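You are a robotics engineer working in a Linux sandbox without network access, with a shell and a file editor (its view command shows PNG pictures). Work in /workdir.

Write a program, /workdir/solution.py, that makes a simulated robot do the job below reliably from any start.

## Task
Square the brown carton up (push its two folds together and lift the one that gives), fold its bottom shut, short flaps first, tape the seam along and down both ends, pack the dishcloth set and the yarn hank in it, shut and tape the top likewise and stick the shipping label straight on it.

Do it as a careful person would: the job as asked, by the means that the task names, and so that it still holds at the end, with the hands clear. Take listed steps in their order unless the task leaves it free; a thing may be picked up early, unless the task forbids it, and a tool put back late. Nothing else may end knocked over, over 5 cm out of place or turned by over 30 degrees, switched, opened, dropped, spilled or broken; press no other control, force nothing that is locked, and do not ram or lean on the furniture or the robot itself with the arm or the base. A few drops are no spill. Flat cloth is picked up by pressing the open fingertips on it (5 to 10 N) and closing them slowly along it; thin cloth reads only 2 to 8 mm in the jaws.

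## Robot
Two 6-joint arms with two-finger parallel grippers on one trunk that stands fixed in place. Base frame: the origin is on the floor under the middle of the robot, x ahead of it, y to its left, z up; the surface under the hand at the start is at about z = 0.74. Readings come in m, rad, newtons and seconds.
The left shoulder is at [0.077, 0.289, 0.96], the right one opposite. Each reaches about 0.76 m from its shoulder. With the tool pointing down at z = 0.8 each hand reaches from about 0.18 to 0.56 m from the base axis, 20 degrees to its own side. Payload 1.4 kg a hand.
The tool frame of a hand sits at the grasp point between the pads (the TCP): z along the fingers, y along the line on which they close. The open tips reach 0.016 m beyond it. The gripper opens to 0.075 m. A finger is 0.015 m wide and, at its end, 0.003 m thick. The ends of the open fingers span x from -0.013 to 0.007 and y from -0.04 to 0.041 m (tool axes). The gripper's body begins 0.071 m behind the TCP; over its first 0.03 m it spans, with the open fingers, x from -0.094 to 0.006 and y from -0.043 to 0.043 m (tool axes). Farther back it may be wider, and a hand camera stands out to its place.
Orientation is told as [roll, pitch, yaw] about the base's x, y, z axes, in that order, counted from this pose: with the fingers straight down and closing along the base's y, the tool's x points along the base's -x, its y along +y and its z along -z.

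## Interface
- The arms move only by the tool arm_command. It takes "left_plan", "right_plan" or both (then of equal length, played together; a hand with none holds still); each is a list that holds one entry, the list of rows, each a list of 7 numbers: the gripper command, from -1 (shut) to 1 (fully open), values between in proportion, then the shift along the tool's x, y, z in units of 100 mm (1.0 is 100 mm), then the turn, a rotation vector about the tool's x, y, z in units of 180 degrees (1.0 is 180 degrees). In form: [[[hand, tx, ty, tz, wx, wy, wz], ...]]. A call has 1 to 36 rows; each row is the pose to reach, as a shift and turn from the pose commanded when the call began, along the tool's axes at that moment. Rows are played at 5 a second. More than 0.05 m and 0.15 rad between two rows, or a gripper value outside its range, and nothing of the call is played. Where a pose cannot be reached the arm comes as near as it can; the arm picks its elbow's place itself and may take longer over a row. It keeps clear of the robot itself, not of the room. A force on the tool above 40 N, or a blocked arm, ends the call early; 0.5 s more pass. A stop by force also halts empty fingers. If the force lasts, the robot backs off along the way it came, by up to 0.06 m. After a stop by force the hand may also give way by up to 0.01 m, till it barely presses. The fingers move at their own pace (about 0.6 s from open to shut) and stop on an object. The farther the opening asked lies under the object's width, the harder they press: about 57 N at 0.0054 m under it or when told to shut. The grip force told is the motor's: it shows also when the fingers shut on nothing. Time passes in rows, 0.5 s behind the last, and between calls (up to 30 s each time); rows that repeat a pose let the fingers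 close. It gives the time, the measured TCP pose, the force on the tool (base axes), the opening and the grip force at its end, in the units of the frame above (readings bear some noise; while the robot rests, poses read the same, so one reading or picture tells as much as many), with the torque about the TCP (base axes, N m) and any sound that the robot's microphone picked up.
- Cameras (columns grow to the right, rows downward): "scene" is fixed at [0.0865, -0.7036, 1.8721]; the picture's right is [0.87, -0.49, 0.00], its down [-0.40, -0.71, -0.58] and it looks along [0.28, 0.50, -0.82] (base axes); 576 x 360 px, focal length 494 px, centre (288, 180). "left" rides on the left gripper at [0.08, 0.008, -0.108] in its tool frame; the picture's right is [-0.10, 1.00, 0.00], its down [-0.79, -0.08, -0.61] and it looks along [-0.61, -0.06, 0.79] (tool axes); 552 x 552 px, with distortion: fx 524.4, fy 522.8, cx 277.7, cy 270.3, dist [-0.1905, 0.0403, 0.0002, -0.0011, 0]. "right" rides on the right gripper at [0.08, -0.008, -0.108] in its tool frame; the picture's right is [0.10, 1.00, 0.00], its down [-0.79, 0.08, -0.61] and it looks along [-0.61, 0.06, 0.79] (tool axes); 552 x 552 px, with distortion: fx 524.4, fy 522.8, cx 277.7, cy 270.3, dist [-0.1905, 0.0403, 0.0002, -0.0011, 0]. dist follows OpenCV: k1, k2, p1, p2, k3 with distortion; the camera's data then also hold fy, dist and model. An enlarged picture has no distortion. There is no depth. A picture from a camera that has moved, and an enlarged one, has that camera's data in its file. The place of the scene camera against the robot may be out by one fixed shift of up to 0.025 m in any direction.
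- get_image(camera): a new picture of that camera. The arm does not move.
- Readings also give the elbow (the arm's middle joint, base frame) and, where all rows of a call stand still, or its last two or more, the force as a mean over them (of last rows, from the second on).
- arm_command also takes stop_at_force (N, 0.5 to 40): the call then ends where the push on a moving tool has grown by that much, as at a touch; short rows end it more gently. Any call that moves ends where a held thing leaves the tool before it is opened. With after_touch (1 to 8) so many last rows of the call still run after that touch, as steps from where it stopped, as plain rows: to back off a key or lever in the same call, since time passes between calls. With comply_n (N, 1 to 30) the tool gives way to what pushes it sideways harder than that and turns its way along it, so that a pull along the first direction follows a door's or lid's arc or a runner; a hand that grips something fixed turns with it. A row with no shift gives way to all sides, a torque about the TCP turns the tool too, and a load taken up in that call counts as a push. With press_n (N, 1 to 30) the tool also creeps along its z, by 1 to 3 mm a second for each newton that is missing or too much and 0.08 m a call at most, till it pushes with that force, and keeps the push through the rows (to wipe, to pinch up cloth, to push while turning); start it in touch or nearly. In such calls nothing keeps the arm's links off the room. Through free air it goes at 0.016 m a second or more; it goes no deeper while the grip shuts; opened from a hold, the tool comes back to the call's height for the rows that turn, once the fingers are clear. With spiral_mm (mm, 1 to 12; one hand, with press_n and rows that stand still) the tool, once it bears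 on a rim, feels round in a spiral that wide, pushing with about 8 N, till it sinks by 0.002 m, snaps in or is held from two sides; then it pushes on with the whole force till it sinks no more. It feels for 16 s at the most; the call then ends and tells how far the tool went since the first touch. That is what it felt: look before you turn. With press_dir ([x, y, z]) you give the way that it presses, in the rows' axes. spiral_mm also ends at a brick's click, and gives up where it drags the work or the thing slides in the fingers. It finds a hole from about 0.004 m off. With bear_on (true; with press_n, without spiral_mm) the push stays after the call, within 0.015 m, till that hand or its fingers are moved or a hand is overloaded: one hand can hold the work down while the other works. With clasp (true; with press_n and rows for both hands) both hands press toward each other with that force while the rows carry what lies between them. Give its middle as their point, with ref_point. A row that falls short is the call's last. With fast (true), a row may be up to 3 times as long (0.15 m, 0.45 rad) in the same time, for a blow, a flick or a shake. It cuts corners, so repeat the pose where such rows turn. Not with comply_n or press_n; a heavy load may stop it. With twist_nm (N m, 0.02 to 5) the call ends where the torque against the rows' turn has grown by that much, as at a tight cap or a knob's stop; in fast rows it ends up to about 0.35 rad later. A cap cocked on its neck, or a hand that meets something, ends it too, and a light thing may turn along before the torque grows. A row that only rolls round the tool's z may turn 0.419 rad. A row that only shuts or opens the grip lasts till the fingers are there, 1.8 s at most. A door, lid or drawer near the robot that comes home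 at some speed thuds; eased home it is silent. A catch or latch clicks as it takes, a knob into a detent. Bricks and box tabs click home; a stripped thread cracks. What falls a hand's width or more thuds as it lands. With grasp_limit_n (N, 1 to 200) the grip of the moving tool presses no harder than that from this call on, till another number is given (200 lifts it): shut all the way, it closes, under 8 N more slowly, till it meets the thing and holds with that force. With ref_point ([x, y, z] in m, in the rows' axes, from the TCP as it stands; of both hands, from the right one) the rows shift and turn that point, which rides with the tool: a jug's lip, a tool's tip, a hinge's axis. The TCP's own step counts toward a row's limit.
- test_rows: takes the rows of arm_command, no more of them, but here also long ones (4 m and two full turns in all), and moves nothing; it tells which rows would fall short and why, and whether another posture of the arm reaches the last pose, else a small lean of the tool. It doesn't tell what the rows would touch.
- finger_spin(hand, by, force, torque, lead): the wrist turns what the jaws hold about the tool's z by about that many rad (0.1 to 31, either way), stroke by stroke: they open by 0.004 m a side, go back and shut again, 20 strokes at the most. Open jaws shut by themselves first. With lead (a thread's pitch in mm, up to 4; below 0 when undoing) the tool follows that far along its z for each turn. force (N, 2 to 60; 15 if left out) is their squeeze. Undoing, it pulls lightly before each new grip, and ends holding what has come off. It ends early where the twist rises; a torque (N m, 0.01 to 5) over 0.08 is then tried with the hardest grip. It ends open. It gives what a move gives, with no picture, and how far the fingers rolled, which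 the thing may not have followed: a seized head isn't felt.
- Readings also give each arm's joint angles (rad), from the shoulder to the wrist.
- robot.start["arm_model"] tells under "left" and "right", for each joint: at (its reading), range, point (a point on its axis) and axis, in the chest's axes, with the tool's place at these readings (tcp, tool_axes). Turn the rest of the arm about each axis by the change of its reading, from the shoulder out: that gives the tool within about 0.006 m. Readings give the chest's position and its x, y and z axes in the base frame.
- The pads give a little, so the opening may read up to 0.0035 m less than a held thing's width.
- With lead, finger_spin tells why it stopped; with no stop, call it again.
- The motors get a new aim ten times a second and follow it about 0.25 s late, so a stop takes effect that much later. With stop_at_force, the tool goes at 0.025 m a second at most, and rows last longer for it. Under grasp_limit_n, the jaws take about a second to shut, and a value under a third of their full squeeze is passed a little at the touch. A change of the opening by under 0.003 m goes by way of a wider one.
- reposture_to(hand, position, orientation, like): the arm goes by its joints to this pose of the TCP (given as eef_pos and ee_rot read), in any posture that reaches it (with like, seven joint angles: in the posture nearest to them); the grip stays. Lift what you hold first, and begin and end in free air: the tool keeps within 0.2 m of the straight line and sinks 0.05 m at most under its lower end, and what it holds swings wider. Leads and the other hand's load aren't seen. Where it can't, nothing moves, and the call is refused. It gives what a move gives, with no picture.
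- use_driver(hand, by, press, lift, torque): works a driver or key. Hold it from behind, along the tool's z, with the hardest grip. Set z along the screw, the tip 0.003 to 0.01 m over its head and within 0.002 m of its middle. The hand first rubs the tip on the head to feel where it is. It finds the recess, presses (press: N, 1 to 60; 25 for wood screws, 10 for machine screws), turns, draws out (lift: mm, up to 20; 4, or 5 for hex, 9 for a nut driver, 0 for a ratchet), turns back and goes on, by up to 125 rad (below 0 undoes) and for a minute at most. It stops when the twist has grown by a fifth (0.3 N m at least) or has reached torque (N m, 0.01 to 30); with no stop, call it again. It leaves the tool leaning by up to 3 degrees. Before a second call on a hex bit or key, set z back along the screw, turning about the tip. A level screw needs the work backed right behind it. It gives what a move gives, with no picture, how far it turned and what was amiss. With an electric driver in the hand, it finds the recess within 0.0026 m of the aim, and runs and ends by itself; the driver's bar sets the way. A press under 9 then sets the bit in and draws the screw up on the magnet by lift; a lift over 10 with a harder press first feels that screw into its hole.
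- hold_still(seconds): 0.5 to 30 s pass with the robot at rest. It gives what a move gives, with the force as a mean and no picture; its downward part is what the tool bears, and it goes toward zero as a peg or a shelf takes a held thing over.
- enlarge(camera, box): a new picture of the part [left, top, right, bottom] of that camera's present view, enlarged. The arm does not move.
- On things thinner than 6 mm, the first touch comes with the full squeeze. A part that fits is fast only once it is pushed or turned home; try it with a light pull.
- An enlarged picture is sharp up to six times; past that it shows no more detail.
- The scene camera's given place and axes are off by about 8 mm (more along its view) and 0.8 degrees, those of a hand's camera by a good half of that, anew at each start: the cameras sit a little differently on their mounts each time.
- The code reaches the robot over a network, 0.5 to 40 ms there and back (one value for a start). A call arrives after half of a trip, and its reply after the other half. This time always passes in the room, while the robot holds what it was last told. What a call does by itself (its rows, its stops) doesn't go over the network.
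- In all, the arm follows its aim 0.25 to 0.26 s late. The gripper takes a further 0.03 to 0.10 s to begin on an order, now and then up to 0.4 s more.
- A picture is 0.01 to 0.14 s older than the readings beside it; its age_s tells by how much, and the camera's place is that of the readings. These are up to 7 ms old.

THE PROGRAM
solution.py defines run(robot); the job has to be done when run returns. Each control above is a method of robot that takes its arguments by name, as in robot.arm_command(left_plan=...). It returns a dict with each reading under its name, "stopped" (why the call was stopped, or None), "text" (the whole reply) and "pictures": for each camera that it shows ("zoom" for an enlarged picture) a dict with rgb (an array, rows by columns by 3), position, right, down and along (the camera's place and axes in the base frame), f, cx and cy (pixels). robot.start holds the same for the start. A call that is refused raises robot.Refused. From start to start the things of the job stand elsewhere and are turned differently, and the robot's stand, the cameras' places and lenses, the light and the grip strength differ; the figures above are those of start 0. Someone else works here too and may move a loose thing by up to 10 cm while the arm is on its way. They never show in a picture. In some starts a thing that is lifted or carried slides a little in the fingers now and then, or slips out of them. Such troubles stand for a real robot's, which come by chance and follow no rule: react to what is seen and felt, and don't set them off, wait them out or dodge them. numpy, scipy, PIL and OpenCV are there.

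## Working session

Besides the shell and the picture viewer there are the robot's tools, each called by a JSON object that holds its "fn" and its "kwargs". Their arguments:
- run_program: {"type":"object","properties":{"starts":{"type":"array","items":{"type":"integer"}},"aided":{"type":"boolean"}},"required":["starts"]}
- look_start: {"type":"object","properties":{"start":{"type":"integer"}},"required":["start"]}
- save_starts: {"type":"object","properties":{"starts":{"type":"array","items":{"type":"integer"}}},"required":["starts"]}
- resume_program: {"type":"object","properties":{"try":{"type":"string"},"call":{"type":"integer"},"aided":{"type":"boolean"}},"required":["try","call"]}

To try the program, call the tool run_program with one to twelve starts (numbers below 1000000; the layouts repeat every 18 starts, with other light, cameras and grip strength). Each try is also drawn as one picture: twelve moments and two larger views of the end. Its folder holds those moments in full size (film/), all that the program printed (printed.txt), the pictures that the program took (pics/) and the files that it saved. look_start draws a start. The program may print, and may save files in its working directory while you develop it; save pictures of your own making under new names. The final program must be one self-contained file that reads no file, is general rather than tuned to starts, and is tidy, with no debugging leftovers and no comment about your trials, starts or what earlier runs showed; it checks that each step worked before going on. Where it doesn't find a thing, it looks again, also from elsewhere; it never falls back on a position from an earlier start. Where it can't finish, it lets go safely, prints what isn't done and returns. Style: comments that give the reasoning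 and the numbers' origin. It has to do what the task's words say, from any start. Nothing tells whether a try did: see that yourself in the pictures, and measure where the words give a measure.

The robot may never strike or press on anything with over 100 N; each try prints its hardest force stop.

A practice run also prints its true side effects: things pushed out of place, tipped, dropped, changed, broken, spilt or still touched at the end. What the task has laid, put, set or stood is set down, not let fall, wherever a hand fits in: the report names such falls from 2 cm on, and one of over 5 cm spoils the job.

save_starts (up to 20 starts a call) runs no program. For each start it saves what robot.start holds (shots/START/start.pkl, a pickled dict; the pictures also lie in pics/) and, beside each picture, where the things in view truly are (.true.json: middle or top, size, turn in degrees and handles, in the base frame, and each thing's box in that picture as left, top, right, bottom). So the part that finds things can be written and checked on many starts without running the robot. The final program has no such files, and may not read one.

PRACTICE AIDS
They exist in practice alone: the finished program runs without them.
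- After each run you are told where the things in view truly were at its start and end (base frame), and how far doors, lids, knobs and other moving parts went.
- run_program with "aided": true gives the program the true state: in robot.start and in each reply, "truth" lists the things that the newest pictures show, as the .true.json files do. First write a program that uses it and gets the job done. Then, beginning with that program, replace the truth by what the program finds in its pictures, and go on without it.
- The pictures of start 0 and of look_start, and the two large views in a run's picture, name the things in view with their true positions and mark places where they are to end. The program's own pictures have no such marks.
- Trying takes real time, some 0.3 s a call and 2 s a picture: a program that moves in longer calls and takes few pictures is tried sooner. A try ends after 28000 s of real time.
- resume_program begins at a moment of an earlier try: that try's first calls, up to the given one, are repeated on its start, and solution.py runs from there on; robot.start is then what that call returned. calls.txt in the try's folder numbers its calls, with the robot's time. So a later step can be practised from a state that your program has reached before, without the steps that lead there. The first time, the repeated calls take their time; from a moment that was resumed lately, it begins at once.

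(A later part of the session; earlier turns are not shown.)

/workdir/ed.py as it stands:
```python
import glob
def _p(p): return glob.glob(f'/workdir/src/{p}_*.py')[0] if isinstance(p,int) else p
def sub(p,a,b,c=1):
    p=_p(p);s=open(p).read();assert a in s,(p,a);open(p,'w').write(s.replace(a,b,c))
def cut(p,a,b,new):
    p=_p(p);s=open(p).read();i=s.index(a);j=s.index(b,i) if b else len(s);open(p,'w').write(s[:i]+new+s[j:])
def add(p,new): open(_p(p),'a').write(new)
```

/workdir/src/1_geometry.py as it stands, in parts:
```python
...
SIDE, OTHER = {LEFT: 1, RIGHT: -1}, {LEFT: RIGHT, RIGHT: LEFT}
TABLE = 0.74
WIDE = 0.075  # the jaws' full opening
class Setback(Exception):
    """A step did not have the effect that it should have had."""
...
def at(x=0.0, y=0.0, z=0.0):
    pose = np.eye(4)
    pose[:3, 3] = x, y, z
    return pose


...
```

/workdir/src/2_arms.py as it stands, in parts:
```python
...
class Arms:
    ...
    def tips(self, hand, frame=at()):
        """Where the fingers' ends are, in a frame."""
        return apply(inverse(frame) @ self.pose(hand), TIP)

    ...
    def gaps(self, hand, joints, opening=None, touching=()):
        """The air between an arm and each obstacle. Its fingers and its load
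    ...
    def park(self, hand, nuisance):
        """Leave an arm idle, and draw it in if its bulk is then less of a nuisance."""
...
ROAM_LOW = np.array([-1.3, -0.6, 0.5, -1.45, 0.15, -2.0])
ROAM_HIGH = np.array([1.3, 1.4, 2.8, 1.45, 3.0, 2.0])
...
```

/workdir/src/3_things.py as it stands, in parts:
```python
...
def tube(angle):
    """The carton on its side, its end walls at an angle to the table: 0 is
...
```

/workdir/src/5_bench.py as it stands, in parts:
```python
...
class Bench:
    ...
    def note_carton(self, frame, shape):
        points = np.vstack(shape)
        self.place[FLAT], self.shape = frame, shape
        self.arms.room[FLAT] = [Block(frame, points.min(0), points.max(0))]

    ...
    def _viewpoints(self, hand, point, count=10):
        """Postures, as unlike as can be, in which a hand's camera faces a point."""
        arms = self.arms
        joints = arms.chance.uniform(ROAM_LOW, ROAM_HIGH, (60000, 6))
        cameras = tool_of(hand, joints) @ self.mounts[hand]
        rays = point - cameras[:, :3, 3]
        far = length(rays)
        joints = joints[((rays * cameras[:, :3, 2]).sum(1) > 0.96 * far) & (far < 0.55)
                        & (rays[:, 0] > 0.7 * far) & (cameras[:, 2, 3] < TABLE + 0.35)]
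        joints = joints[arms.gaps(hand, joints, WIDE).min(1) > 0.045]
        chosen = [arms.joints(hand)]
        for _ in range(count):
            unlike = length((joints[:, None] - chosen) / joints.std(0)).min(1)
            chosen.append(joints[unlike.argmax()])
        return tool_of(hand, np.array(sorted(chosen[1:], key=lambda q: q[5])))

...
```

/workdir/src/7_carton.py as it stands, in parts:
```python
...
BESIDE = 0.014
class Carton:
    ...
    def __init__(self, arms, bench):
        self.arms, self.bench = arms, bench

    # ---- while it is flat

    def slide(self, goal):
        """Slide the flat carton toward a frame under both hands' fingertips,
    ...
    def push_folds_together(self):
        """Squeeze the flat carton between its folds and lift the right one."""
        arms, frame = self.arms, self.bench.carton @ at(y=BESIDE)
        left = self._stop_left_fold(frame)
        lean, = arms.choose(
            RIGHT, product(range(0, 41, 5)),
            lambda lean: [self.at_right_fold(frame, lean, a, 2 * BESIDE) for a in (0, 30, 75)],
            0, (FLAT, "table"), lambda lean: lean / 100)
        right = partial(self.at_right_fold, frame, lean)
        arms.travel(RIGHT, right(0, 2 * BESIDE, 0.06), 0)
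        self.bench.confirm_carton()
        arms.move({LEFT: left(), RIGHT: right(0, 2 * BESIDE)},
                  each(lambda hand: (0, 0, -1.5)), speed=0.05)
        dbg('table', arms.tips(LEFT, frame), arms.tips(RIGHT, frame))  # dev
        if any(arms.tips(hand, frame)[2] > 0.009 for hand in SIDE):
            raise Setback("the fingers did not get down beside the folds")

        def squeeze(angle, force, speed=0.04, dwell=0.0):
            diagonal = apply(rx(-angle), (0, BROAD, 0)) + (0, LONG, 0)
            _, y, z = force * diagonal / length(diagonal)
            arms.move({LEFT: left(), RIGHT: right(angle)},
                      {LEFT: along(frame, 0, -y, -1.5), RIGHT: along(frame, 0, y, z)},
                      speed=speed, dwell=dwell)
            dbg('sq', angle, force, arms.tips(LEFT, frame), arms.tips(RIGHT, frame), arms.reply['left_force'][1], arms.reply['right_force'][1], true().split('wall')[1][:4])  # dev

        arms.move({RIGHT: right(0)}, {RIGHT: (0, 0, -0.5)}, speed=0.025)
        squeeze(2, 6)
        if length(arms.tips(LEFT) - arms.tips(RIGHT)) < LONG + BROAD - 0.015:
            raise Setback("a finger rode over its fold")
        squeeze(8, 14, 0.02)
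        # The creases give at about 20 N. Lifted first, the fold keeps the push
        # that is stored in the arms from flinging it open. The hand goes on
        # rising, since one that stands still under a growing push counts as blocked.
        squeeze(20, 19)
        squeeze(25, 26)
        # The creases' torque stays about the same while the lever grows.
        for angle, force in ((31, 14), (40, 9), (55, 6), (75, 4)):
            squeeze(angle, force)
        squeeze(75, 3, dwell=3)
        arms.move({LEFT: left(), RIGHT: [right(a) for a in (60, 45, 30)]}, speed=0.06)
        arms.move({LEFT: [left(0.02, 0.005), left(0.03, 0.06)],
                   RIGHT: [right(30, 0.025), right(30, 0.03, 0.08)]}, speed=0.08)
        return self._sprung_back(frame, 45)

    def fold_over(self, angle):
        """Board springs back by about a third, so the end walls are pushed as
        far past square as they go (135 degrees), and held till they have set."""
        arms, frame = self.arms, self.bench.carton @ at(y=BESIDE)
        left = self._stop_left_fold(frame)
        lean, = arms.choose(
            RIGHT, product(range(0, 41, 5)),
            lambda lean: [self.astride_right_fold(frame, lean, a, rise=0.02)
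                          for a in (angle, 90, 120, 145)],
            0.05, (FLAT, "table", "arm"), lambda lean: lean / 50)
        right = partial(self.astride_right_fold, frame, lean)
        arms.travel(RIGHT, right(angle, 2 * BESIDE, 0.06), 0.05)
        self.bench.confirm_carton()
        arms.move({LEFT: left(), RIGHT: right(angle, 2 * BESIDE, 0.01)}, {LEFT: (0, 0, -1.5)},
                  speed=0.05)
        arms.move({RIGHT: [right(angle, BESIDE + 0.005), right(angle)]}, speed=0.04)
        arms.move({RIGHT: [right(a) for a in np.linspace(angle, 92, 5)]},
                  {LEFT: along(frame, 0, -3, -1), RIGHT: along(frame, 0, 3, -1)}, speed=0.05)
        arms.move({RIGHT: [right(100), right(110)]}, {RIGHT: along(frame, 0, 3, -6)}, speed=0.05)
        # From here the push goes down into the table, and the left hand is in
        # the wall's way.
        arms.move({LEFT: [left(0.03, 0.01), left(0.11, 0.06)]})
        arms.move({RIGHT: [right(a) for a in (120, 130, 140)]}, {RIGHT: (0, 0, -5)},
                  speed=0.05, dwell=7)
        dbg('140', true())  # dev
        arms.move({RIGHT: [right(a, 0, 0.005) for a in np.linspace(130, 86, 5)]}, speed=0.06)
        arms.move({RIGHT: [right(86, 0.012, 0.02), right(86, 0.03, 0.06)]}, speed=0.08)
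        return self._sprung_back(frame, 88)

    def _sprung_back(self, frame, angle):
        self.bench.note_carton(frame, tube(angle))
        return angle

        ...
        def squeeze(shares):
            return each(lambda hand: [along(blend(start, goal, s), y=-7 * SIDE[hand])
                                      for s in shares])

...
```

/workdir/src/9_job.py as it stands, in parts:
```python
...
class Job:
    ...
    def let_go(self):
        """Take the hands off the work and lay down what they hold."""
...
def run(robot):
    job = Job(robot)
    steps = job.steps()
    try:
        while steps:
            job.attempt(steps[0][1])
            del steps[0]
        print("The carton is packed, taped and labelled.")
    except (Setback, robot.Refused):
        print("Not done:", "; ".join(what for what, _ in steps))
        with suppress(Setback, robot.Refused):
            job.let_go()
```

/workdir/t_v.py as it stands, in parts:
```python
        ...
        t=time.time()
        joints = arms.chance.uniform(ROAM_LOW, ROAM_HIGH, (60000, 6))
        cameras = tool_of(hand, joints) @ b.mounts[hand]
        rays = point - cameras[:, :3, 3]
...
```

```bash
cd /workdir && cat > /tmp/e.py <<'E'
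import sys; sys.path.insert(0,'/workdir')
from ed import *
sub(5,'''        joints = arms.chance.uniform(ROAM_LOW, ROAM_HIGH, (60000, 6))
''','''        joints = arms.chance.uniform(ROAM_LOW, ROAM_HIGH, (300000, 6))
''')
sub(5,'''        joints = joints[((rays * cameras[:, :3, 2]).sum(1) > 0.96 * far) & (far < 0.55)
                        & (rays[:, 0] > 0.7 * far) & (cameras[:, 2, 3] < TABLE + 0.35)]
        joints = joints[arms.gaps(hand, joints, WIDE).min(1) > 0.045]
''','''        good = (((rays * cameras[:, :3, 2]).sum(1) > 0.96 * far) & (rays[:, 0] > 0.7 * far)
                & (cameras[:, 2, 3] < TABLE + 0.35))
        good[good] = arms.gaps(hand, joints[good], WIDE).min(1) > 0.045
        if good.sum() < count:
            raise Setback("the hands find no room to face the leaflet")
        # The print shows well within 0.55 m; a far leaflet needs a wider choice.
        joints = joints[good & (far <= np.sort(far[good])[:120].max(initial=0.55))]
''')
sub(7,'''        # that is stored in the arms from flinging it open. The hand goes on
        # rising, since one that stands still under a growing push counts as blocked.
        squeeze(20, 19)
        squeeze(25, 26)
''','''        # that is stored in the arms from flinging it open. The peak is kept
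        # short, since an arm that stands still under it counts as blocked.
        squeeze(20, 20)
        squeeze(24, 25.5)
''')
sub(7,'''        self.arms, self.bench = arms, bench

    # ---- while it is flat
''','''        self.arms, self.bench = arms, bench
        self.deeper = 0.0  # how far under the table the fingers aim beside the folds

    # ---- while it is flat
''')
sub(7,"arms, frame = self.arms, self.bench.carton @ at(y=BESIDE)","arms, frame = self.arms, self.bench.carton @ at(0, BESIDE, -self.deeper)",2)
sub(7,"arms.tips(hand, frame)[2] > 0.009 for","arms.tips(hand, frame)[2] > 0.009 + self.deeper for")
sub(7,'''            raise Setback("a finger rode over its fold")
''','''            self.deeper = min(self.deeper + 0.004, 0.012)
            raise Setback("a finger rode over its fold")
''')
sub(7,"self._sprung_back(frame, 45)","self._sprung_back(45)")
sub(7,"self._sprung_back(frame, 88)","self._sprung_back(88)")
sub(7,'''    def _sprung_back(self, frame, angle):
        self.bench.note_carton(frame, tube(angle))
''','''    def _sprung_back(self, angle):
        self.bench.note_carton(self.bench.carton @ at(y=BESIDE), tube(angle))
''')
sub(9,'''            job.let_go()
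''','''            job.let_go()
            for hand in SIDE:
                job.arms.park(hand, lambda bulk: 0)
''')
E
python3 /tmp/e.py; python3 build.py; grep -h "tube \[" runs/07[034]_start*/out.txt | sed 's/.*tube \[//;s/\].*//' | awk '$1<70 && $1>10' | tr '\n' ' '; grep -h WARN runs/07[34]_start*/out.txt | sed 's/attempt:[0-9]*>//' | cut -c1-130 | head -30
```

```text
UNKNOWN lastindex _play 491
UNKNOWN cost calibration 1037
29.543 29.826 31.352 26.605 32.004 29.719 30.498 31.389 29.688 28.264 29.864 27.862 31.101 30.026 30.843 31.392 28.912 29.089 25.727 28.147 27.504 25.84 28.934 30.125 26.95 27.708 30.869 28.443 29.596 30.032 23.05 22.938 [1] WARN choose peer:1122 l [0.0, 0.0, 0.4] spare 0.34 gap -0.032 arm 0.0s
[109] WARN choose _best_way:1366 l [0.0, (0.0, 0.0, -0.0)] spare 0.44 gap -0.029 leaflet 0.1s
[192] WARN choose easiest:1792 l [-16.0] spare 0.07 gap 0.000 carton 0.0s
[368] WARN choose easiest:1792 l [-12.0] spare 0.06 gap 0.000 carton 0.0s
[395] WARN route tape:2338>bring:2314>carry:1720>travel:573 left carton -0.0007 ends -0.0007 36 1.4228
[204] WARN choose easiest:1792 l [-12.0] spare 0.14 gap 0.000 carton 0.0s
[161] WARN reach square_up:2286>fold_over:1676 left [-0.56  1.33  0.65  1.71  0.85 -0.75] -0.1727
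[193] WARN choose easiest:1792 l [-12.0] spare 0.11 gap 0.000 carton 0.0s
[262] WARN choose put_gun_back:1907 r [0.0, 0.0] spare 0.73 gap 0.003 carton 0.1s
[302] WARN choose carry:1715 r [50.0, 69.0, 1.0] spare 0.08 gap -0.007 tape gun 0.4s
[304] WARN route tumble:2303>carry:1720>travel:573 right tape gun -0.002 ends -0.002 52 1.7728
[365] WARN choose easiest:1792 l [-12.0] spare 0.15 gap 0.000 carton 0.0s
[394] WARN route tape:2338>bring:2314>carry:1720>travel:573 left carton -0.0007 ends -0.0007 31 0.0128
[1] WARN route >plan:2260>survey:1218>locate:1134>stand_back:1112>park:588>travel:573 left walls -0.0358 ends -0.0469 7 0.0088
[213] WARN choose easiest:1792 l [-12.0] spare 0.16 gap 0.000 carton 0.0s
[355] WARN choose carry:1715 r [50.0, 57.0, -1.0] spare 0.17 gap 0.002 tape gun 0.3s
[388] WARN choose _best_way:1366 l [0.0, (0.0, 0.0, -0.0)] spare -0.85 gap 0.021 robot 0.0s
[433] WARN choose easiest:1792 l [-12.0] spare 0.13 gap 0.000 carton 0.0s
[461] WARN route tape:2338>bring:2314>carry:1720>travel:573 left carton -0.0007 ends -0.0007 32 1.207
[469] WARN route 1>see_carton:1198>carton_view:1168>stand_back:1112>park:588>travel:573 left carton -0.0008 ends -0.0007 17 0.747
[182] WARN choose carry:1715 l [50.0, 45.0, 1.0] spare 0.01 gap 0.002 dishcloth set 0.2s
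[207] WARN choose easiest:1792 l [-12.0] spare 0.08 gap 0.000 carton 0.0s
[352] WARN choose _best_way:1366 l [0.0, (0.0, 0.0, 180.0)] spare -0.26 gap 0.024 robot 0.0s
[395] WARN choose easiest:1792 l [-12.0] spare 0.05 gap 0.000 carton 0.0s
[425] WARN route tape:2338>bring:2314>carry:1720>travel:573 left carton -0.0007 ends -0.0007 36 1.5645
[433] WARN route 1>see_carton:1198>carton_view:1168>stand_back:1112>park:588>travel:573 left carton -0.0017 ends -0.0007 18 0.971
[195] WARN choose easiest:1792 l [-12.0] spare 0.11 gap 0.000 carton 0.0s
[636] WARN choose easiest:1792 l [-12.0] spare 0.15 gap 0.000 carton 0.0s
[664] WARN route tape:2338>bring:2314>carry:1720>travel:573 left carton -0.0007 ends -0.0007 32 1.41
[672] WARN route 1>see_carton:1198>carton_view:1168>stand_back:1112>park:588>travel:573 left carton -0.0019 ends -0.0007 22 1.0428
```

{"fn": "run_program", "kwargs": {"starts": [54,65,66,67,68,69,70,71,72,73,76,81]}}

```text
start 54: the program ran to its end; ended at 1122 s after 503 calls; force stops 0; side effects: none; picture: runs/075_start54/film.png
truly, at the start (base frame, m): brown carton middle [0.488, -0.075, 0.742], turned -70.0 degrees; dishcloth set middle [0.402, 0.171, 0.765], turned -100.0 degrees; brown carton inside top [0.446, -0.09, 0.818], turned -70.0 degrees; yarn hank middle [0.6, 0.201, 0.766], turned -78.0 degrees; shipping label middle [0.603, -0.386, 0.815], turned -78.0 degrees; brown carton front bottom flap middle [0.404, -0.104, 0.742], turned to 0.0 degrees (shut 90.0, open 0.0); brown carton left bottom flap middle [0.396, -0.07, 0.748], turned to 0.0 degrees (shut 90.0, open 0.0); brown carton back bottom flap middle [0.454, -0.246, 0.751], turned to 0.0 degrees (shut 90.0, open 0.0); brown carton left wall middle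 [0.476, -0.042, 0.748], turned to 2.0 degrees (shut 90.0, open 0.0); brown carton right bottom flap middle [0.47, -0.277, 0.744], turned to -0.0 degrees (shut 90.0, open 0.0); brown carton back wall middle [0.538, -0.216, 0.751], turned to 178.0 degrees (shut 90.0, open 0.0); brown carton left top flap middle [0.556, -0.013, 0.748], turned to 0.0 degrees (shut 90.0, open 0.0); brown carton front top flap middle [0.571, -0.045, 0.742], turned to 0.0 degrees (shut 90.0, open 0.0); brown carton back top flap middle [0.622, -0.186, 0.751], turned to 0.0 degrees (shut 90.0, open 0.0); red tape gun middle [0.419, -0.508, 0.769], turned -74.0 degrees; label feeder middle [0.629, -0.38, 0.777], turned -78.0 degrees
truly, at the end (base frame, m): brown carton middle [0.498, -0.061, 0.792], turned -119.0 degrees; dishcloth set middle [0.398, -0.007, 0.772], turned 60.0 degrees; shipping label middle [0.407, -0.01, 0.845], turned -28.0 degrees; brown carton back top flap middle [0.397, -0.005, 0.843], turned to 90.1 degrees (shut 90.0, open 0.0); brown carton left top flap middle [0.467, 0.041, 0.839], turned to 89.8 degrees (shut 90.0, open 0.0); brown carton back wall middle [0.364, 0.014, 0.792], turned to 90.1 degrees (shut 90.0, open 0.0); brown carton front top flap middle [0.465, -0.043, 0.843], turned to 90.1 degrees (shut 90.0, open 0.0); brown carton left wall middle [0.485, 0.074, 0.792], turned to 89.9 degrees (shut 90.0, open 0.0); brown carton right top flap middle [0.395, -0.088, 0.839], turned to 89.8 degrees (shut 90.0, open 0.0); brown carton right wall middle [0.376, -0.121, 0.792], turned to 89.9 degrees (shut 90.0, open 0.0); red tape gun middle [0.419, -0.509, 0.769], turned -81.0 degrees
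truly, parts that move: brown carton front bottom flap turns from 90 (shut) to 0 (open) degrees: 0 at the start, -0.9 to 90.3 on the way, 90 at the end; brown carton left bottom flap turns from 90 (shut) to 0 (open) degrees: 0 at the start, 0 to 115.2 on the way, 89.7 at the end; brown carton back bottom flap turns from 90 (shut) to 0 (open) degrees: 0 at the start, 0 to 90.3 on the way, 90 at the end; brown carton left wall turns from 90 (shut) to 0 (open) degrees: 2 at the start, 2 to 135 on the way, 89.9 at the end; brown carton right bottom flap turns from 90 (shut) to 0 (open) degrees: -0 at the start, -0 to 110.6 on the way, 89.7 at the end; brown carton back wall turns from 90 (shut) to 0 (open) degrees: 178 at the start, 45 to 178 on the way, 90.1 at the end; brown carton left top flap turns from 90 (shut) to 0 (open) degrees: 0 at the start, -1.5 to 119.3 on the way, 89.8 at the end; brown carton front top flap turns from 90 (shut) to 0 (open) degrees: 0 at the start, -4.6 to 90.3 on the way, 90.1 at the end

start 65: the program ran to its end; ended at 896 s after 446 calls; force stops 0; side effects: order cloths is still touched; picture: runs/075_start65/film.png
truly, at the start (base frame, m): brown carton middle [0.389, 0.113, 0.742], turned -83.0 degrees; dishcloth set middle [0.468, 0.358, 0.765], turned 38.0 degrees; brown carton inside top [0.344, 0.108, 0.818], turned -83.0 degrees; yarn hank middle [0.617, 0.159, 0.766], turned -98.0 degrees; shipping label middle [0.558, -0.256, 0.815], turned -98.0 degrees; brown carton left bottom flap middle [0.3, 0.138, 0.748], turned to 0.0 degrees (shut 90.0, open 0.0); brown carton back bottom flap middle [0.319, -0.046, 0.751], turned to 0.0 degrees (shut 90.0, open 0.0); brown carton left wall middle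 [0.384, 0.148, 0.748], turned to 2.0 degrees (shut 90.0, open 0.0); brown carton front bottom flap middle [0.301, 0.102, 0.742], turned to 0.0 degrees (shut 90.0, open 0.0); brown carton back wall middle [0.407, -0.036, 0.751], turned to 178.0 degrees (shut 90.0, open 0.0); brown carton left top flap middle [0.469, 0.158, 0.748], turned to 0.0 degrees (shut 90.0, open 0.0); brown carton front top flap middle [0.477, 0.124, 0.742], turned to 0.0 degrees (shut 90.0, open 0.0); brown carton back top flap middle [0.495, -0.025, 0.751], turned to 0.0 degrees (shut 90.0, open 0.0); red tape gun middle [0.403, -0.376, 0.769], turned -101.0 degrees; label feeder middle [0.584, -0.259, 0.777], turned -98.0 degrees
truly, at the end (base frame, m): brown carton middle [0.49, 0.053, 0.792], turned -85.0 degrees; dishcloth set middle [0.409, 0.048, 0.977], turned -87.0 degrees; yarn hank middle [0.617, 0.159, 0.766], turned -98.0 degrees; shipping label middle [0.558, -0.256, 0.815], turned -98.0 degrees; brown carton back top flap middle [0.337, 0.041, 0.881], turned to 0.8 degrees (shut 90.0, open 0.0); brown carton front top flap middle [0.491, 0.053, 0.881], turned to -0.7 degrees (shut 90.0, open 0.0); brown carton left top flap middle [0.404, 0.159, 0.877], turned to 0.0 degrees (shut 90.0, open 0.0); brown carton right top flap middle [0.422, -0.063, 0.877], turned to 1.5 degrees (shut 90.0, open 0.0); brown carton back wall middle [0.337, 0.041, 0.792], turned to 90.1 degrees (shut 90.0, open 0.0); brown carton left wall middle [0.404, 0.159, 0.792], turned to 89.9 degrees (shut 90.0, open 0.0); brown carton right wall middle [0.422, -0.064, 0.792], turned to 89.9 degrees (shut 90.0, open 0.0); brown carton back bottom flap middle [0.375, 0.044, 0.742], turned to 90.1 degrees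 (shut 90.0, open 0.0); brown carton front bottom flap middle [0.452, 0.05, 0.742], turned to 90.2 degrees (shut 90.0, open 0.0); brown carton left bottom flap middle [0.408, 0.121, 0.746], turned to 89.8 degrees (shut 90.0, open 0.0); carton leaflet middle [0.786, 0.053, 0.873], turned -90.0 degrees; label feeder middle [0.584, -0.259, 0.777], turned -98.0 degrees
truly, parts that move: brown carton left bottom flap turns from 90 (shut) to 0 (open) degrees: 0 at the start, 0 to 119.4 on the way, 89.8 at the end; brown carton back bottom flap turns from 90 (shut) to 0 (open) degrees: 0 at the start, 0 to 90.3 on the way, 90.1 at the end; brown carton left wall turns from 90 (shut) to 0 (open) degrees: 2 at the start, 2 to 135 on the way, 89.9 at the end; brown carton front bottom flap turns from 90 (shut) to 0 (open) degrees: 0 at the start, 0 to 90.3 on the way, 90.2 at the end; brown carton back wall turns from 90 (shut) to 0 (open) degrees: 178 at the start, 45 to 178 on the way, 90.1 at the end; brown carton left top flap turns from 90 (shut) to 0 (open) degrees: 0 at the start, 0 to 0 on the way, 0 at the end; brown carton front top flap turns from 90 (shut) to 0 (open) degrees: 0 at the start, -0.7 to 3 on the way, -0.7 at the end; brown carton back top flap turns from 90 (shut) to 0 (open) degrees: 0 at the start, -0.9 to 2.2 on the way, 0.8 at the end
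Setback: the dishcloth set has slid in the fingers
Setback: the dishcloth set has slid in the fingers
Setback: the dishcloth set has slid in the fingers
Setback: the dishcloth set has slid in the fingers
Setback: the dishcloth set has slid in the fingers
Setback: the dishcloth set has slid in the fingers

start 66: the program ran to its end; ended at 1154 s after 509 calls; force stops 0; side effects: none; picture: runs/075_start66/film.png
truly, at the start (base frame, m): brown carton middle [0.493, 0.097, 0.742], turned -80.0 degrees; dishcloth set middle [0.361, 0.397, 0.765], turned 120.0 degrees; brown carton inside top [0.449, 0.09, 0.818], turned -80.0 degrees; yarn hank middle [0.565, 0.361, 0.766], turned 33.0 degrees; shipping label middle [0.544, -0.306, 0.815], turned -71.0 degrees; brown carton left bottom flap middle [0.403, 0.117, 0.748], turned to 0.0 degrees (shut 90.0, open 0.0); brown carton back bottom flap middle [0.43, -0.066, 0.751], turned to 0.0 degrees (shut 90.0, open 0.0); brown carton left wall middle [0.487, 0.132, 0.748], turned to 2.0 degrees (shut 90.0, open 0.0); brown carton right bottom flap middle [0.44, -0.1, 0.744], turned to -0.0 degrees (shut 90.0, open 0.0); brown carton front bottom flap middle [0.405, 0.082, 0.742], turned to 0.0 degrees (shut 90.0, open 0.0); brown carton left top flap middle [0.571, 0.146, 0.748], turned to 0.0 degrees (shut 90.0, open 0.0); brown carton back wall middle [0.518, -0.051, 0.751], turned to 178.0 degrees (shut 90.0, open 0.0); brown carton front top flap middle [0.581, 0.112, 0.742], turned to 0.0 degrees (shut 90.0, open 0.0); red tape gun middle [0.367, -0.307, 0.769], turned -87.0 degrees; brown carton back top flap middle [0.605, -0.036, 0.751], turned to 0.0 degrees (shut 90.0, open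 0.0)
truly, at the end (base frame, m): brown carton middle [0.497, -0.008, 0.792], turned -92.0 degrees; shipping label middle [0.398, -0.008, 0.845], turned -3.0 degrees; brown carton left top flap middle [0.423, 0.068, 0.839], turned to 89.9 degrees (shut 90.0, open 0.0); brown carton back top flap middle [0.382, -0.005, 0.843], turned to 90.2 degrees (shut 90.0, open 0.0); brown carton left wall middle [0.424, 0.106, 0.792], turned to 89.8 degrees (shut 90.0, open 0.0); brown carton front top flap middle [0.459, -0.007, 0.843], turned to 90.2 degrees (shut 90.0, open 0.0); brown carton back wall middle [0.344, -0.004, 0.792], turned to 90.2 degrees (shut 90.0, open 0.0); brown carton right top flap middle [0.418, -0.079, 0.839], turned to 89.9 degrees (shut 90.0, open 0.0); brown carton right wall middle [0.417, -0.118, 0.792], turned to 89.8 degrees (shut 90.0, open 0.0); red tape gun middle [0.363, -0.307, 0.769], turned -86.0 degrees
truly, parts that move: brown carton left bottom flap turns from 90 (shut) to 0 (open) degrees: 0 at the start, 0 to 117.5 on the way, 89.7 at the end; brown carton back bottom flap turns from 90 (shut) to 0 (open) degrees: 0 at the start, 0 to 90.3 on the way, 90 at the end; brown carton left wall turns from 90 (shut) to 0 (open) degrees: 2 at the start, 2 to 135 on the way, 89.8 at the end; brown carton right bottom flap turns from 90 (shut) to 0 (open) degrees: -0 at the start, -0 to 100.8 on the way, 89.7 at the end; brown carton front bottom flap turns from 90 (shut) to 0 (open) degrees: 0 at the start, 0 to 90.3 on the way, 90 at the end; brown carton left top flap turns from 90 (shut) to 0 (open) degrees: 0 at the start, 0 to 117.8 on the way, 89.9 at the end; brown carton back wall turns from 90 (shut) to 0 (open) degrees: 178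 at the start, 45 to 178 on the way, 90.2 at the end; brown carton front top flap turns from 90 (shut) to 0 (open) degrees: 0 at the start, -3.4 to 90.3 on the way, 90.2 at the end

start 67: the program ran to its end; ended at 1536 s after 684 calls; force stops 0; side effects: none; picture: runs/075_start67/film.png
truly, at the start (base frame, m): brown carton middle [0.51, 0.138, 0.742], turned -80.0 degrees; dishcloth set middle [0.47, 0.448, 0.765], turned -109.0 degrees; brown carton inside top [0.466, 0.13, 0.818], turned -80.0 degrees; yarn hank middle [0.689, 0.369, 0.766], turned -112.0 degrees; shipping label middle [0.699, -0.285, 0.815], turned -94.0 degrees; brown carton back bottom flap middle [0.449, -0.025, 0.751], turned to 0.0 degrees (shut 90.0, open 0.0); brown carton right bottom flap middle [0.458, -0.059, 0.744], turned to -0.0 degrees (shut 90.0, open 0.0); brown carton front bottom flap middle [0.423, 0.123, 0.742], turned to 0.0 degrees (shut 90.0, open 0.0); brown carton left bottom flap middle [0.42, 0.158, 0.748], turned to 0.0 degrees (shut 90.0, open 0.0); brown carton back wall middle [0.536, -0.01, 0.751], turned to 178.0 degrees (shut 90.0, open 0.0); brown carton right wall middle [0.542, -0.044, 0.744], turned to 2.0 degrees (shut 90.0, open 0.0); brown carton left wall middle [0.504, 0.173, 0.748], turned to 2.0 degrees (shut 90.0, open 0.0); brown carton left top flap middle [0.588, 0.187, 0.748], turned to 0.0 degrees (shut 90.0, open 0.0); brown carton back top flap middle [0.624, 0.006, 0.751], turned to 0.0 degrees (shut 90.0, open 0.0); brown carton front top flap middle [0.598, 0.153, 0.742], turned to 0.0 degrees (shut 90.0, open 0.0)
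truly, at the end (base frame, m): brown carton middle [0.398, -0.088, 0.866], turned -36.0 degrees; dishcloth set middle [0.441, 0.456, 0.765], turned -179.0 degrees; brown carton inside top [0.442, -0.025, 0.911], turned -36.0 degrees; yarn hank middle [0.689, 0.369, 0.766], turned -112.0 degrees; shipping label middle [0.699, -0.285, 0.815], turned -94.0 degrees; brown carton back bottom flap middle [0.465, 0.006, 0.917], turned to 90.3 degrees (shut 90.0, open 0.0); brown carton left bottom flap middle [0.383, 0.018, 0.913], turned to 90.0 degrees (shut 90.0, open 0.0); red tape gun middle [0.547, -0.336, 0.769], turned -99.0 degrees; brown carton back wall middle [0.487, 0.037, 0.866], turned to 90.2 degrees (shut 90.0, open 0.0); brown carton front bottom flap middle [0.42, -0.057, 0.917], turned to 90.3 degrees (shut 90.0, open 0.0); brown carton right bottom flap middle [0.502, -0.068, 0.913], turned to 90.0 degrees (shut 90.0, open 0.0); brown carton left wall middle [0.352, 0.04, 0.866], turned to 89.8 degrees (shut 90.0, open 0.0); brown carton right wall middle [0.533, -0.09, 0.866], turned to 89.8 degrees (shut 90.0, open 0.0); brown carton right top flap middle [0.533, -0.09, 0.782], turned to -0.0 degrees (shut 90.0, open 0.0); label feeder middle [0.725, -0.287, 0.777], turned -94.0 degrees; brown carton front top flap middle [0.398, -0.087, 0.778], turned to 1.6 degrees (shut 90.0, open 0.0)
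truly, parts that move: brown carton back bottom flap turns from 90 (shut) to 0 (open) degrees: 0 at the start, 0 to 90.3 on the way, 90.3 at the end; brown carton right bottom flap turns from 90 (shut) to 0 (open) degrees: -0 at the start, -0 to 109.8 on the way, 90 at the end; brown carton front bottom flap turns from 90 (shut) to 0 (open) degrees: 0 at the start, 0 to 90.3 on the way, 90.3 at the end; brown carton left bottom flap turns from 90 (shut) to 0 (open) degrees: 0 at the start, 0 to 111.2 on the way, 90 at the end; brown carton back wall turns from 90 (shut) to 0 (open) degrees: 178 at the start, 45 to 178 on the way, 90.2 at the end; brown carton right wall turns from 90 (shut) to 0 (open) degrees: 2 at the start, 2 to 90 on the way, 89.8 at the end; brown carton left wall turns from 90 (shut) to 0 (open) degrees: 2 at the start, 2 to 135 on the way, 89.8 at the end; brown carton left top flap turns from 90 (shut) to 0 (open) degrees: 0 at the start, 0 to 0 on the way, 0 at the end
Setback: the tape had a gap, and another strip has been laid
Setback: the tape had a gap, and another strip has been laid
Setback: the tape had a gap, and another strip has been laid
Setback: the tape had a gap, and another strip has been laid
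Setback: the tape had a gap, and another strip has been laid
Setback: the tape had a gap, and another strip has been laid

start 68: the program ran to its end; ended at 1189 s after 534 calls; force stops 0; side effects: none; picture: runs/075_start68/film.png
truly, at the start (base frame, m): brown carton middle [0.31, 0.038, 0.742], turned -66.0 degrees; dishcloth set middle [0.256, 0.36, 0.765], turned -56.0 degrees; brown carton inside top [0.269, 0.02, 0.818], turned -66.0 degrees; yarn hank middle [0.504, 0.258, 0.766], turned 77.0 degrees; shipping label middle [0.448, -0.315, 0.815], turned -110.0 degrees; brown carton back wall middle [0.371, -0.099, 0.751], turned to 178.0 degrees (shut 90.0, open 0.0); brown carton back bottom flap middle [0.29, -0.135, 0.751], turned to 0.0 degrees (shut 90.0, open 0.0); brown carton right bottom flap middle [0.307, -0.166, 0.744], turned to -0.0 degrees (shut 90.0, open 0.0); brown carton right wall middle [0.385, -0.132, 0.744], turned to 2.0 degrees (shut 90.0, open 0.0); brown carton back top flap middle [0.452, -0.063, 0.751], turned to 0.0 degrees (shut 90.0, open 0.0); brown carton right top flap middle [0.463, -0.097, 0.744], turned to -0.0 degrees (shut 90.0, open 0.0); brown carton front bottom flap middle [0.229, 0.002, 0.742], turned to 0.0 degrees (shut 90.0, open 0.0); brown carton left bottom flap middle [0.218, 0.035, 0.748], turned to 0.0 degrees (shut 90.0, open 0.0); brown carton left wall middle [0.296, 0.07, 0.748], turned to 2.0 degrees (shut 90.0, open 0.0); brown carton front top flap middle [0.391, 0.074, 0.742], turned to 0.0 degrees (shut 90.0, open 0.0); brown carton left top flap middle [0.373, 0.104, 0.748], turned to 0.0 degrees (shut 90.0, open 0.0)
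truly, at the end (base frame, m): brown carton middle [0.494, -0.056, 0.792], turned -119.0 degrees; dishcloth set middle [0.387, 0.0, 0.772], turned -121.0 degrees; shipping label middle [0.401, -0.013, 0.845], turned -27.0 degrees; brown carton back top flap middle [0.392, 0.0, 0.843], turned to 90.1 degrees (shut 90.0, open 0.0); brown carton left top flap middle [0.462, 0.046, 0.839], turned to 89.8 degrees (shut 90.0, open 0.0); brown carton back wall middle [0.359, 0.018, 0.792], turned to 90.1 degrees (shut 90.0, open 0.0); brown carton left wall middle [0.48, 0.079, 0.792], turned to 89.9 degrees (shut 90.0, open 0.0); brown carton front top flap middle [0.46, -0.037, 0.843], turned to 90.1 degrees (shut 90.0, open 0.0); brown carton right top flap middle [0.391, -0.083, 0.839], turned to 89.8 degrees (shut 90.0, open 0.0); red tape gun middle [0.288, -0.363, 0.769], turned -75.0 degrees; brown carton right wall middle [0.372, -0.117, 0.792], turned to 89.9 degrees (shut 90.0, open 0.0); label feeder middle [0.473, -0.324, 0.777], turned -110.0 degrees
truly, parts that move: brown carton back wall turns from 90 (shut) to 0 (open) degrees: 178 at the start, 45 to 178 on the way, 90.1 at the end; brown carton back bottom flap turns from 90 (shut) to 0 (open) degrees: 0 at the start, 0 to 90.1 on the way, 90 at the end; brown carton right bottom flap turns from 90 (shut) to 0 (open) degrees: -0 at the start, -0 to 109.6 on the way, 89.7 at the end; brown carton right wall turns from 90 (shut) to 0 (open) degrees: 2 at the start, 2 to 135 on the way, 89.9 at the end; brown carton back top flap turns from 90 (shut) to 0 (open) degrees: 0 at the start, -2.7 to 90.3 on the way, 90.1 at the end; brown carton right top flap turns from 90 (shut) to 0 (open) degrees: -0 at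 the start, -0 to 110.6 on the way, 89.8 at the end; brown carton front bottom flap turns from 90 (shut) to 0 (open) degrees: 0 at the start, 0 to 90.3 on the way, 90 at the end; brown carton left bottom flap turns from 90 (shut) to 0 (open) degrees: 0 at the start, 0 to 116.5 on the way, 89.7 at the end

start 69: the program ran to its end; ended at 1247 s after 584 calls; force stops 0; side effects: none; picture: runs/075_start69/film.png
truly, at the start (base frame, m): brown carton middle [0.454, 0.128, 0.742], turned -72.0 degrees; dishcloth set middle [0.473, 0.404, 0.765], turned 110.0 degrees; brown carton inside top [0.412, 0.114, 0.818], turned -72.0 degrees; yarn hank middle [0.633, 0.409, 0.766], turned -98.0 degrees; shipping label middle [0.706, -0.264, 0.815], turned -108.0 degrees; brown carton back bottom flap middle [0.417, -0.042, 0.751], turned to 0.0 degrees (shut 90.0, open 0.0); brown carton front bottom flap middle [0.37, 0.1, 0.742], turned to 0.0 degrees (shut 90.0, open 0.0); brown carton right bottom flap middle [0.432, -0.074, 0.744], turned to -0.0 degrees (shut 90.0, open 0.0); brown carton left bottom flap middle [0.363, 0.135, 0.748], turned to 0.0 degrees (shut 90.0, open 0.0); brown carton left wall middle [0.443, 0.161, 0.748], turned to 2.0 degrees (shut 90.0, open 0.0); brown carton left top flap middle [0.524, 0.188, 0.748], turned to 0.0 degrees (shut 90.0, open 0.0); brown carton back wall middle [0.501, -0.014, 0.751], turned to 178.0 degrees (shut 90.0, open 0.0); brown carton right wall middle [0.512, -0.048, 0.744], turned to 2.0 degrees (shut 90.0, open 0.0); brown carton front top flap middle [0.539, 0.156, 0.742], turned to 0.0 degrees (shut 90.0, open 0.0); brown carton back top flap middle [0.586, 0.014, 0.751], turned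 to 0.0 degrees (shut 90.0, open 0.0); brown carton right top flap middle [0.593, -0.021, 0.744], turned to -0.0 degrees (shut 90.0, open 0.0)
truly, at the end (base frame, m): brown carton middle [0.485, -0.05, 0.792], turned -119.0 degrees; dishcloth set middle [0.381, 0.003, 0.772], turned 62.0 degrees; shipping label middle [0.391, 0.002, 0.845], turned -26.0 degrees; brown carton left top flap middle [0.454, 0.052, 0.839], turned to 89.8 degrees (shut 90.0, open 0.0); brown carton back top flap middle [0.384, 0.006, 0.843], turned to 90.1 degrees (shut 90.0, open 0.0); brown carton right top flap middle [0.382, -0.077, 0.839], turned to 89.8 degrees (shut 90.0, open 0.0); brown carton back wall middle [0.351, 0.024, 0.792], turned to 90.2 degrees (shut 90.0, open 0.0); brown carton left wall middle [0.472, 0.085, 0.792], turned to 89.8 degrees (shut 90.0, open 0.0); brown carton front top flap middle [0.452, -0.031, 0.843], turned to 90.1 degrees (shut 90.0, open 0.0); brown carton right wall middle [0.364, -0.111, 0.792], turned to 89.8 degrees (shut 90.0, open 0.0); red tape gun middle [0.47, -0.35, 0.769], turned -62.0 degrees
truly, parts that move: brown carton back bottom flap turns from 90 (shut) to 0 (open) degrees: 0 at the start, 0 to 90.3 on the way, 90 at the end; brown carton front bottom flap turns from 90 (shut) to 0 (open) degrees: 0 at the start, 0 to 90.3 on the way, 90 at the end; brown carton right bottom flap turns from 90 (shut) to 0 (open) degrees: -0 at the start, -0 to 111.7 on the way, 89.7 at the end; brown carton left bottom flap turns from 90 (shut) to 0 (open) degrees: 0 at the start, 0 to 117.4 on the way, 89.7 at the end; brown carton left wall turns from 90 (shut) to 0 (open) degrees: 2 at the start, 2 to 135 on the way, 89.8 at the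 end; brown carton left top flap turns from 90 (shut) to 0 (open) degrees: 0 at the start, 0 to 115.9 on the way, 89.8 at the end; brown carton back wall turns from 90 (shut) to 0 (open) degrees: 178 at the start, 45 to 178 on the way, 90.2 at the end; brown carton right wall turns from 90 (shut) to 0 (open) degrees: 2 at the start, 2 to 135 on the way, 89.8 at the end
Setback: stopped in row 13 (right hand): the held thing left the tool; the commanded pose is now the measured one
Setback: the gun has turned in the fingers
Setback: stopped in row 2 (right hand): the held thing left the tool; the commanded pose is now the measured one

start 70: the program ran to its end; ended at 1527 s after 620 calls; force stops 0; side effects: parcel back bottom is still touched; parcel front bottom is still touched; picture: runs/075_start70/film.png
truly, at the start (base frame, m): brown carton middle [0.321, 0.074, 0.742], turned -84.0 degrees; dishcloth set middle [0.284, 0.302, 0.765], turned 119.0 degrees; brown carton inside top [0.277, 0.069, 0.818], turned -84.0 degrees; yarn hank middle [0.512, 0.186, 0.766], turned 114.0 degrees; shipping label middle [0.522, -0.316, 0.815], turned -94.0 degrees; brown carton back bottom flap middle [0.248, -0.085, 0.751], turned to 0.0 degrees (shut 90.0, open 0.0); brown carton back wall middle [0.337, -0.076, 0.751], turned to 178.0 degrees (shut 90.0, open 0.0); brown carton front bottom flap middle [0.233, 0.064, 0.742], turned to 0.0 degrees (shut 90.0, open 0.0); brown carton left bottom flap middle [0.233, 0.1, 0.748], turned to 0.0 degrees (shut 90.0, open 0.0); brown carton back top flap middle [0.425, -0.066, 0.751], turned to 0.0 degrees (shut 90.0, open 0.0); brown carton left wall middle [0.317, 0.108, 0.748], turned to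 2.0 degrees (shut 90.0, open 0.0); brown carton left top flap middle [0.402, 0.117, 0.748], turned to 0.0 degrees (shut 90.0, open 0.0); brown carton front top flap middle [0.409, 0.083, 0.742], turned to 0.0 degrees (shut 90.0, open 0.0); pattern card middle [0.738, 0.36, 0.88], turned -90.0 degrees; label feeder middle [0.548, -0.318, 0.777], turned -94.0 degrees
truly, at the end (base frame, m): brown carton middle [0.336, -0.098, 0.866], turned -35.0 degrees; dishcloth set middle [0.345, 0.433, 0.765], turned -180.0 degrees; brown carton inside top [0.38, -0.035, 0.911], turned -35.0 degrees; yarn hank middle [0.368, 0.522, 0.766], turned 6.0 degrees; shipping label middle [0.522, -0.316, 0.815], turned -94.0 degrees; brown carton left bottom flap middle [0.32, 0.007, 0.913], turned to 90.0 degrees (shut 90.0, open 0.0); brown carton left wall middle [0.289, 0.029, 0.866], turned to 89.9 degrees (shut 90.0, open 0.0); brown carton front bottom flap middle [0.358, -0.066, 0.917], turned to 90.3 degrees (shut 90.0, open 0.0); brown carton back bottom flap middle [0.402, -0.003, 0.917], turned to 90.3 degrees (shut 90.0, open 0.0); brown carton back wall middle [0.424, 0.028, 0.866], turned to 90.1 degrees (shut 90.0, open 0.0); brown carton left top flap middle [0.289, 0.029, 0.781], turned to 0.6 degrees (shut 90.0, open 0.0); brown carton right bottom flap middle [0.441, -0.077, 0.913], turned to 90.0 degrees (shut 90.0, open 0.0); brown carton front top flap middle [0.337, -0.097, 0.778], turned to 1.0 degrees (shut 90.0, open 0.0); brown carton right wall middle [0.472, -0.099, 0.866], turned to 89.9 degrees (shut 90.0, open 0.0); brown carton right top flap middle [0.471, -0.098, 0.781], turned to 0.9 degrees (shut 90.0, open 0.0); label feeder middle [0.548, -0.318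, 0.777], turned -94.0 degrees
truly, parts that move: brown carton back bottom flap turns from 90 (shut) to 0 (open) degrees: 0 at the start, 0 to 90.3 on the way, 90.3 at the end; brown carton back wall turns from 90 (shut) to 0 (open) degrees: 178 at the start, 45 to 178 on the way, 90.1 at the end; brown carton front bottom flap turns from 90 (shut) to 0 (open) degrees: 0 at the start, -0.6 to 90.3 on the way, 90.3 at the end; brown carton left bottom flap turns from 90 (shut) to 0 (open) degrees: 0 at the start, 0 to 117 on the way, 90 at the end; brown carton back top flap turns from 90 (shut) to 0 (open) degrees: 0 at the start, -0.3 to 12.4 on the way, 0.5 at the end; brown carton left wall turns from 90 (shut) to 0 (open) degrees: 2 at the start, 2 to 135 on the way, 89.9 at the end; brown carton left top flap turns from 90 (shut) to 0 (open) degrees: 0 at the start, 0 to 3.3 on the way, 0.6 at the end; brown carton front top flap turns from 90 (shut) to 0 (open) degrees: 0 at the start, -1 to 1.9 on the way, 1 at the end
Setback: the hands' cameras did not see the leaflet
Setback: stopped in row 26 (left hand): the held thing left the tool; the commanded pose is now the measured one
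Setback: stopped in row 2 (right hand): the held thing left the tool; the commanded pose is now the measured one
Setback: the hand did not get over the tape gun
Setback: the hand did not get over the tape gun
Setback: the hand did not get over the tape gun
Setback: the hand did not get over the tape gun
Setback: the hand did not get over the tape gun

start 71: the program ran to its end; ended at 1209 s after 534 calls; force stops 0; side effects: none; picture: runs/075_start71/film.png
truly, at the start (base frame, m): brown carton middle [0.478, 0.118, 0.742], turned -83.0 degrees; dishcloth set middle [0.352, 0.443, 0.765], turned 96.0 degrees; brown carton inside top [0.433, 0.113, 0.818], turned -83.0 degrees; yarn hank middle [0.535, 0.359, 0.766], turned -34.0 degrees; shipping label middle [0.527, -0.208, 0.815], turned -121.0 degrees; brown carton back bottom flap middle [0.407, -0.041, 0.751], turned to 0.0 degrees (shut 90.0, open 0.0); brown carton right bottom flap middle [0.415, -0.076, 0.744], turned to -0.0 degrees (shut 90.0, open 0.0); brown carton front bottom flap middle [0.389, 0.108, 0.742], turned to 0.0 degrees (shut 90.0, open 0.0); brown carton left bottom flap middle [0.389, 0.143, 0.748], turned to 0.0 degrees (shut 90.0, open 0.0); brown carton back wall middle [0.495, -0.031, 0.751], turned to 178.0 degrees (shut 90.0, open 0.0); brown carton left wall middle [0.474, 0.153, 0.748], turned to 2.0 degrees (shut 90.0, open 0.0); brown carton left top flap middle [0.558, 0.163, 0.748], turned to 0.0 degrees (shut 90.0, open 0.0); brown carton back top flap middle [0.583, -0.021, 0.751], turned to 0.0 degrees (shut 90.0, open 0.0); brown carton front top flap middle [0.566, 0.128, 0.742], turned to 0.0 degrees (shut 90.0, open 0.0); label feeder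 middle [0.55, -0.222, 0.777], turned -121.0 degrees; red tape gun middle [0.354, -0.331, 0.769], turned -77.0 degrees
truly, at the end (base frame, m): brown carton middle [0.494, 0.093, 0.792], turned -114.0 degrees; dishcloth set middle [0.383, 0.14, 0.772], turned -112.0 degrees; shipping label middle [0.401, 0.131, 0.845], turned -24.0 degrees; brown carton left top flap middle [0.454, 0.191, 0.839], turned to 89.9 degrees (shut 90.0, open 0.0); brown carton back top flap middle [0.388, 0.14, 0.843], turned to 90.2 degrees (shut 90.0, open 0.0); brown carton front top flap middle [0.459, 0.108, 0.843], turned to 90.1 degrees (shut 90.0, open 0.0); brown carton left wall middle [0.47, 0.226, 0.792], turned to 89.8 degrees (shut 90.0, open 0.0); brown carton back wall middle [0.354, 0.156, 0.792], turned to 90.2 degrees (shut 90.0, open 0.0); brown carton right top flap middle [0.393, 0.057, 0.839], turned to 89.9 degrees (shut 90.0, open 0.0); red tape gun middle [0.352, -0.334, 0.769], turned -76.0 degrees; brown carton right wall middle [0.378, 0.022, 0.792], turned to 89.8 degrees (shut 90.0, open 0.0); label feeder middle [0.551, -0.222, 0.777], turned -121.0 degrees
truly, parts that move: brown carton back bottom flap turns from 90 (shut) to 0 (open) degrees: 0 at the start, 0 to 90.3 on the way, 90 at the end; brown carton right bottom flap turns from 90 (shut) to 0 (open) degrees: -0 at the start, -0 to 114.1 on the way, 89.7 at the end; brown carton front bottom flap turns from 90 (shut) to 0 (open) degrees: 0 at the start, 0 to 90.3 on the way, 90 at the end; brown carton left bottom flap turns from 90 (shut) to 0 (open) degrees: 0 at the start, 0 to 116.4 on the way, 89.7 at the end; brown carton back wall turns from 90 (shut) to 0 (open) degrees: 178 at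 the start, 45 to 178 on the way, 90.2 at the end; brown carton left wall turns from 90 (shut) to 0 (open) degrees: 2 at the start, 2 to 135 on the way, 89.8 at the end; brown carton left top flap turns from 90 (shut) to 0 (open) degrees: 0 at the start, 0 to 119.3 on the way, 89.9 at the end; brown carton back top flap turns from 90 (shut) to 0 (open) degrees: 0 at the start, -2.6 to 90.3 on the way, 90.2 at the end
Setback: stopped in row 5 (left hand): the held thing left the tool; the commanded pose is now the measured one

start 72: the program ran to its end; ended at 1217 s after 547 calls; force stops 0; side effects: none; picture: runs/075_start72/film.png
truly, at the start (base frame, m): brown carton middle [0.488, -0.075, 0.742], turned -70.0 degrees; dishcloth set middle [0.402, 0.171, 0.765], turned -100.0 degrees; brown carton inside top [0.446, -0.09, 0.818], turned -70.0 degrees; yarn hank middle [0.6, 0.201, 0.766], turned -78.0 degrees; shipping label middle [0.603, -0.386, 0.815], turned -78.0 degrees; brown carton front bottom flap middle [0.404, -0.104, 0.742], turned to 0.0 degrees (shut 90.0, open 0.0); brown carton back bottom flap middle [0.454, -0.246, 0.751], turned to 0.0 degrees (shut 90.0, open 0.0); brown carton left bottom flap middle [0.396, -0.07, 0.748], turned to 0.0 degrees (shut 90.0, open 0.0); brown carton right bottom flap middle [0.47, -0.277, 0.744], turned to -0.0 degrees (shut 90.0, open 0.0); brown carton back wall middle [0.538, -0.216, 0.751], turned to 178.0 degrees (shut 90.0, open 0.0); brown carton left wall middle [0.476, -0.042, 0.748], turned to 2.0 degrees (shut 90.0, open 0.0); brown carton front top flap middle [0.571, -0.045, 0.742], turned to 0.0 degrees (shut 90.0, open 0.0); brown carton left top flap middle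 [0.556, -0.013, 0.748], turned to 0.0 degrees (shut 90.0, open 0.0); brown carton back top flap middle [0.622, -0.186, 0.751], turned to 0.0 degrees (shut 90.0, open 0.0); label feeder middle [0.629, -0.38, 0.777], turned -78.0 degrees; red tape gun middle [0.419, -0.508, 0.769], turned -74.0 degrees
truly, at the end (base frame, m): brown carton middle [0.498, -0.061, 0.792], turned -119.0 degrees; dishcloth set middle [0.395, -0.01, 0.772], turned 59.0 degrees; shipping label middle [0.411, -0.01, 0.845], turned -28.0 degrees; brown carton left top flap middle [0.467, 0.041, 0.839], turned to 89.8 degrees (shut 90.0, open 0.0); brown carton back top flap middle [0.397, -0.005, 0.843], turned to 90.1 degrees (shut 90.0, open 0.0); brown carton front top flap middle [0.465, -0.042, 0.843], turned to 90.1 degrees (shut 90.0, open 0.0); brown carton back wall middle [0.364, 0.014, 0.792], turned to 90.2 degrees (shut 90.0, open 0.0); brown carton left wall middle [0.485, 0.074, 0.792], turned to 89.8 degrees (shut 90.0, open 0.0); brown carton right top flap middle [0.395, -0.088, 0.839], turned to 89.8 degrees (shut 90.0, open 0.0); brown carton right wall middle [0.376, -0.121, 0.792], turned to 89.8 degrees (shut 90.0, open 0.0)
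truly, parts that move: brown carton front bottom flap turns from 90 (shut) to 0 (open) degrees: 0 at the start, -1.5 to 90.3 on the way, 90 at the end; brown carton back bottom flap turns from 90 (shut) to 0 (open) degrees: 0 at the start, 0 to 90.3 on the way, 90 at the end; brown carton left bottom flap turns from 90 (shut) to 0 (open) degrees: 0 at the start, 0 to 113.6 on the way, 89.7 at the end; brown carton right bottom flap turns from 90 (shut) to 0 (open) degrees: -0 at the start, -0 to 109.6 on the way, 89.7 at the end; brown carton back wall turns from 90 (shut) to 0 (open) degrees: 178 at the start, 45 to 178 on the way, 90.2 at the end; brown carton left wall turns from 90 (shut) to 0 (open) degrees: 2 at the start, 2 to 135 on the way, 89.8 at the end; brown carton front top flap turns from 90 (shut) to 0 (open) degrees: 0 at the start, -3.6 to 90.3 on the way, 90.1 at the end; brown carton left top flap turns from 90 (shut) to 0 (open) degrees: 0 at the start, 0 to 117.5 on the way, 89.8 at the end
Setback: stopped in row 10 (left hand): the held thing left the tool; the commanded pose is now the measured one

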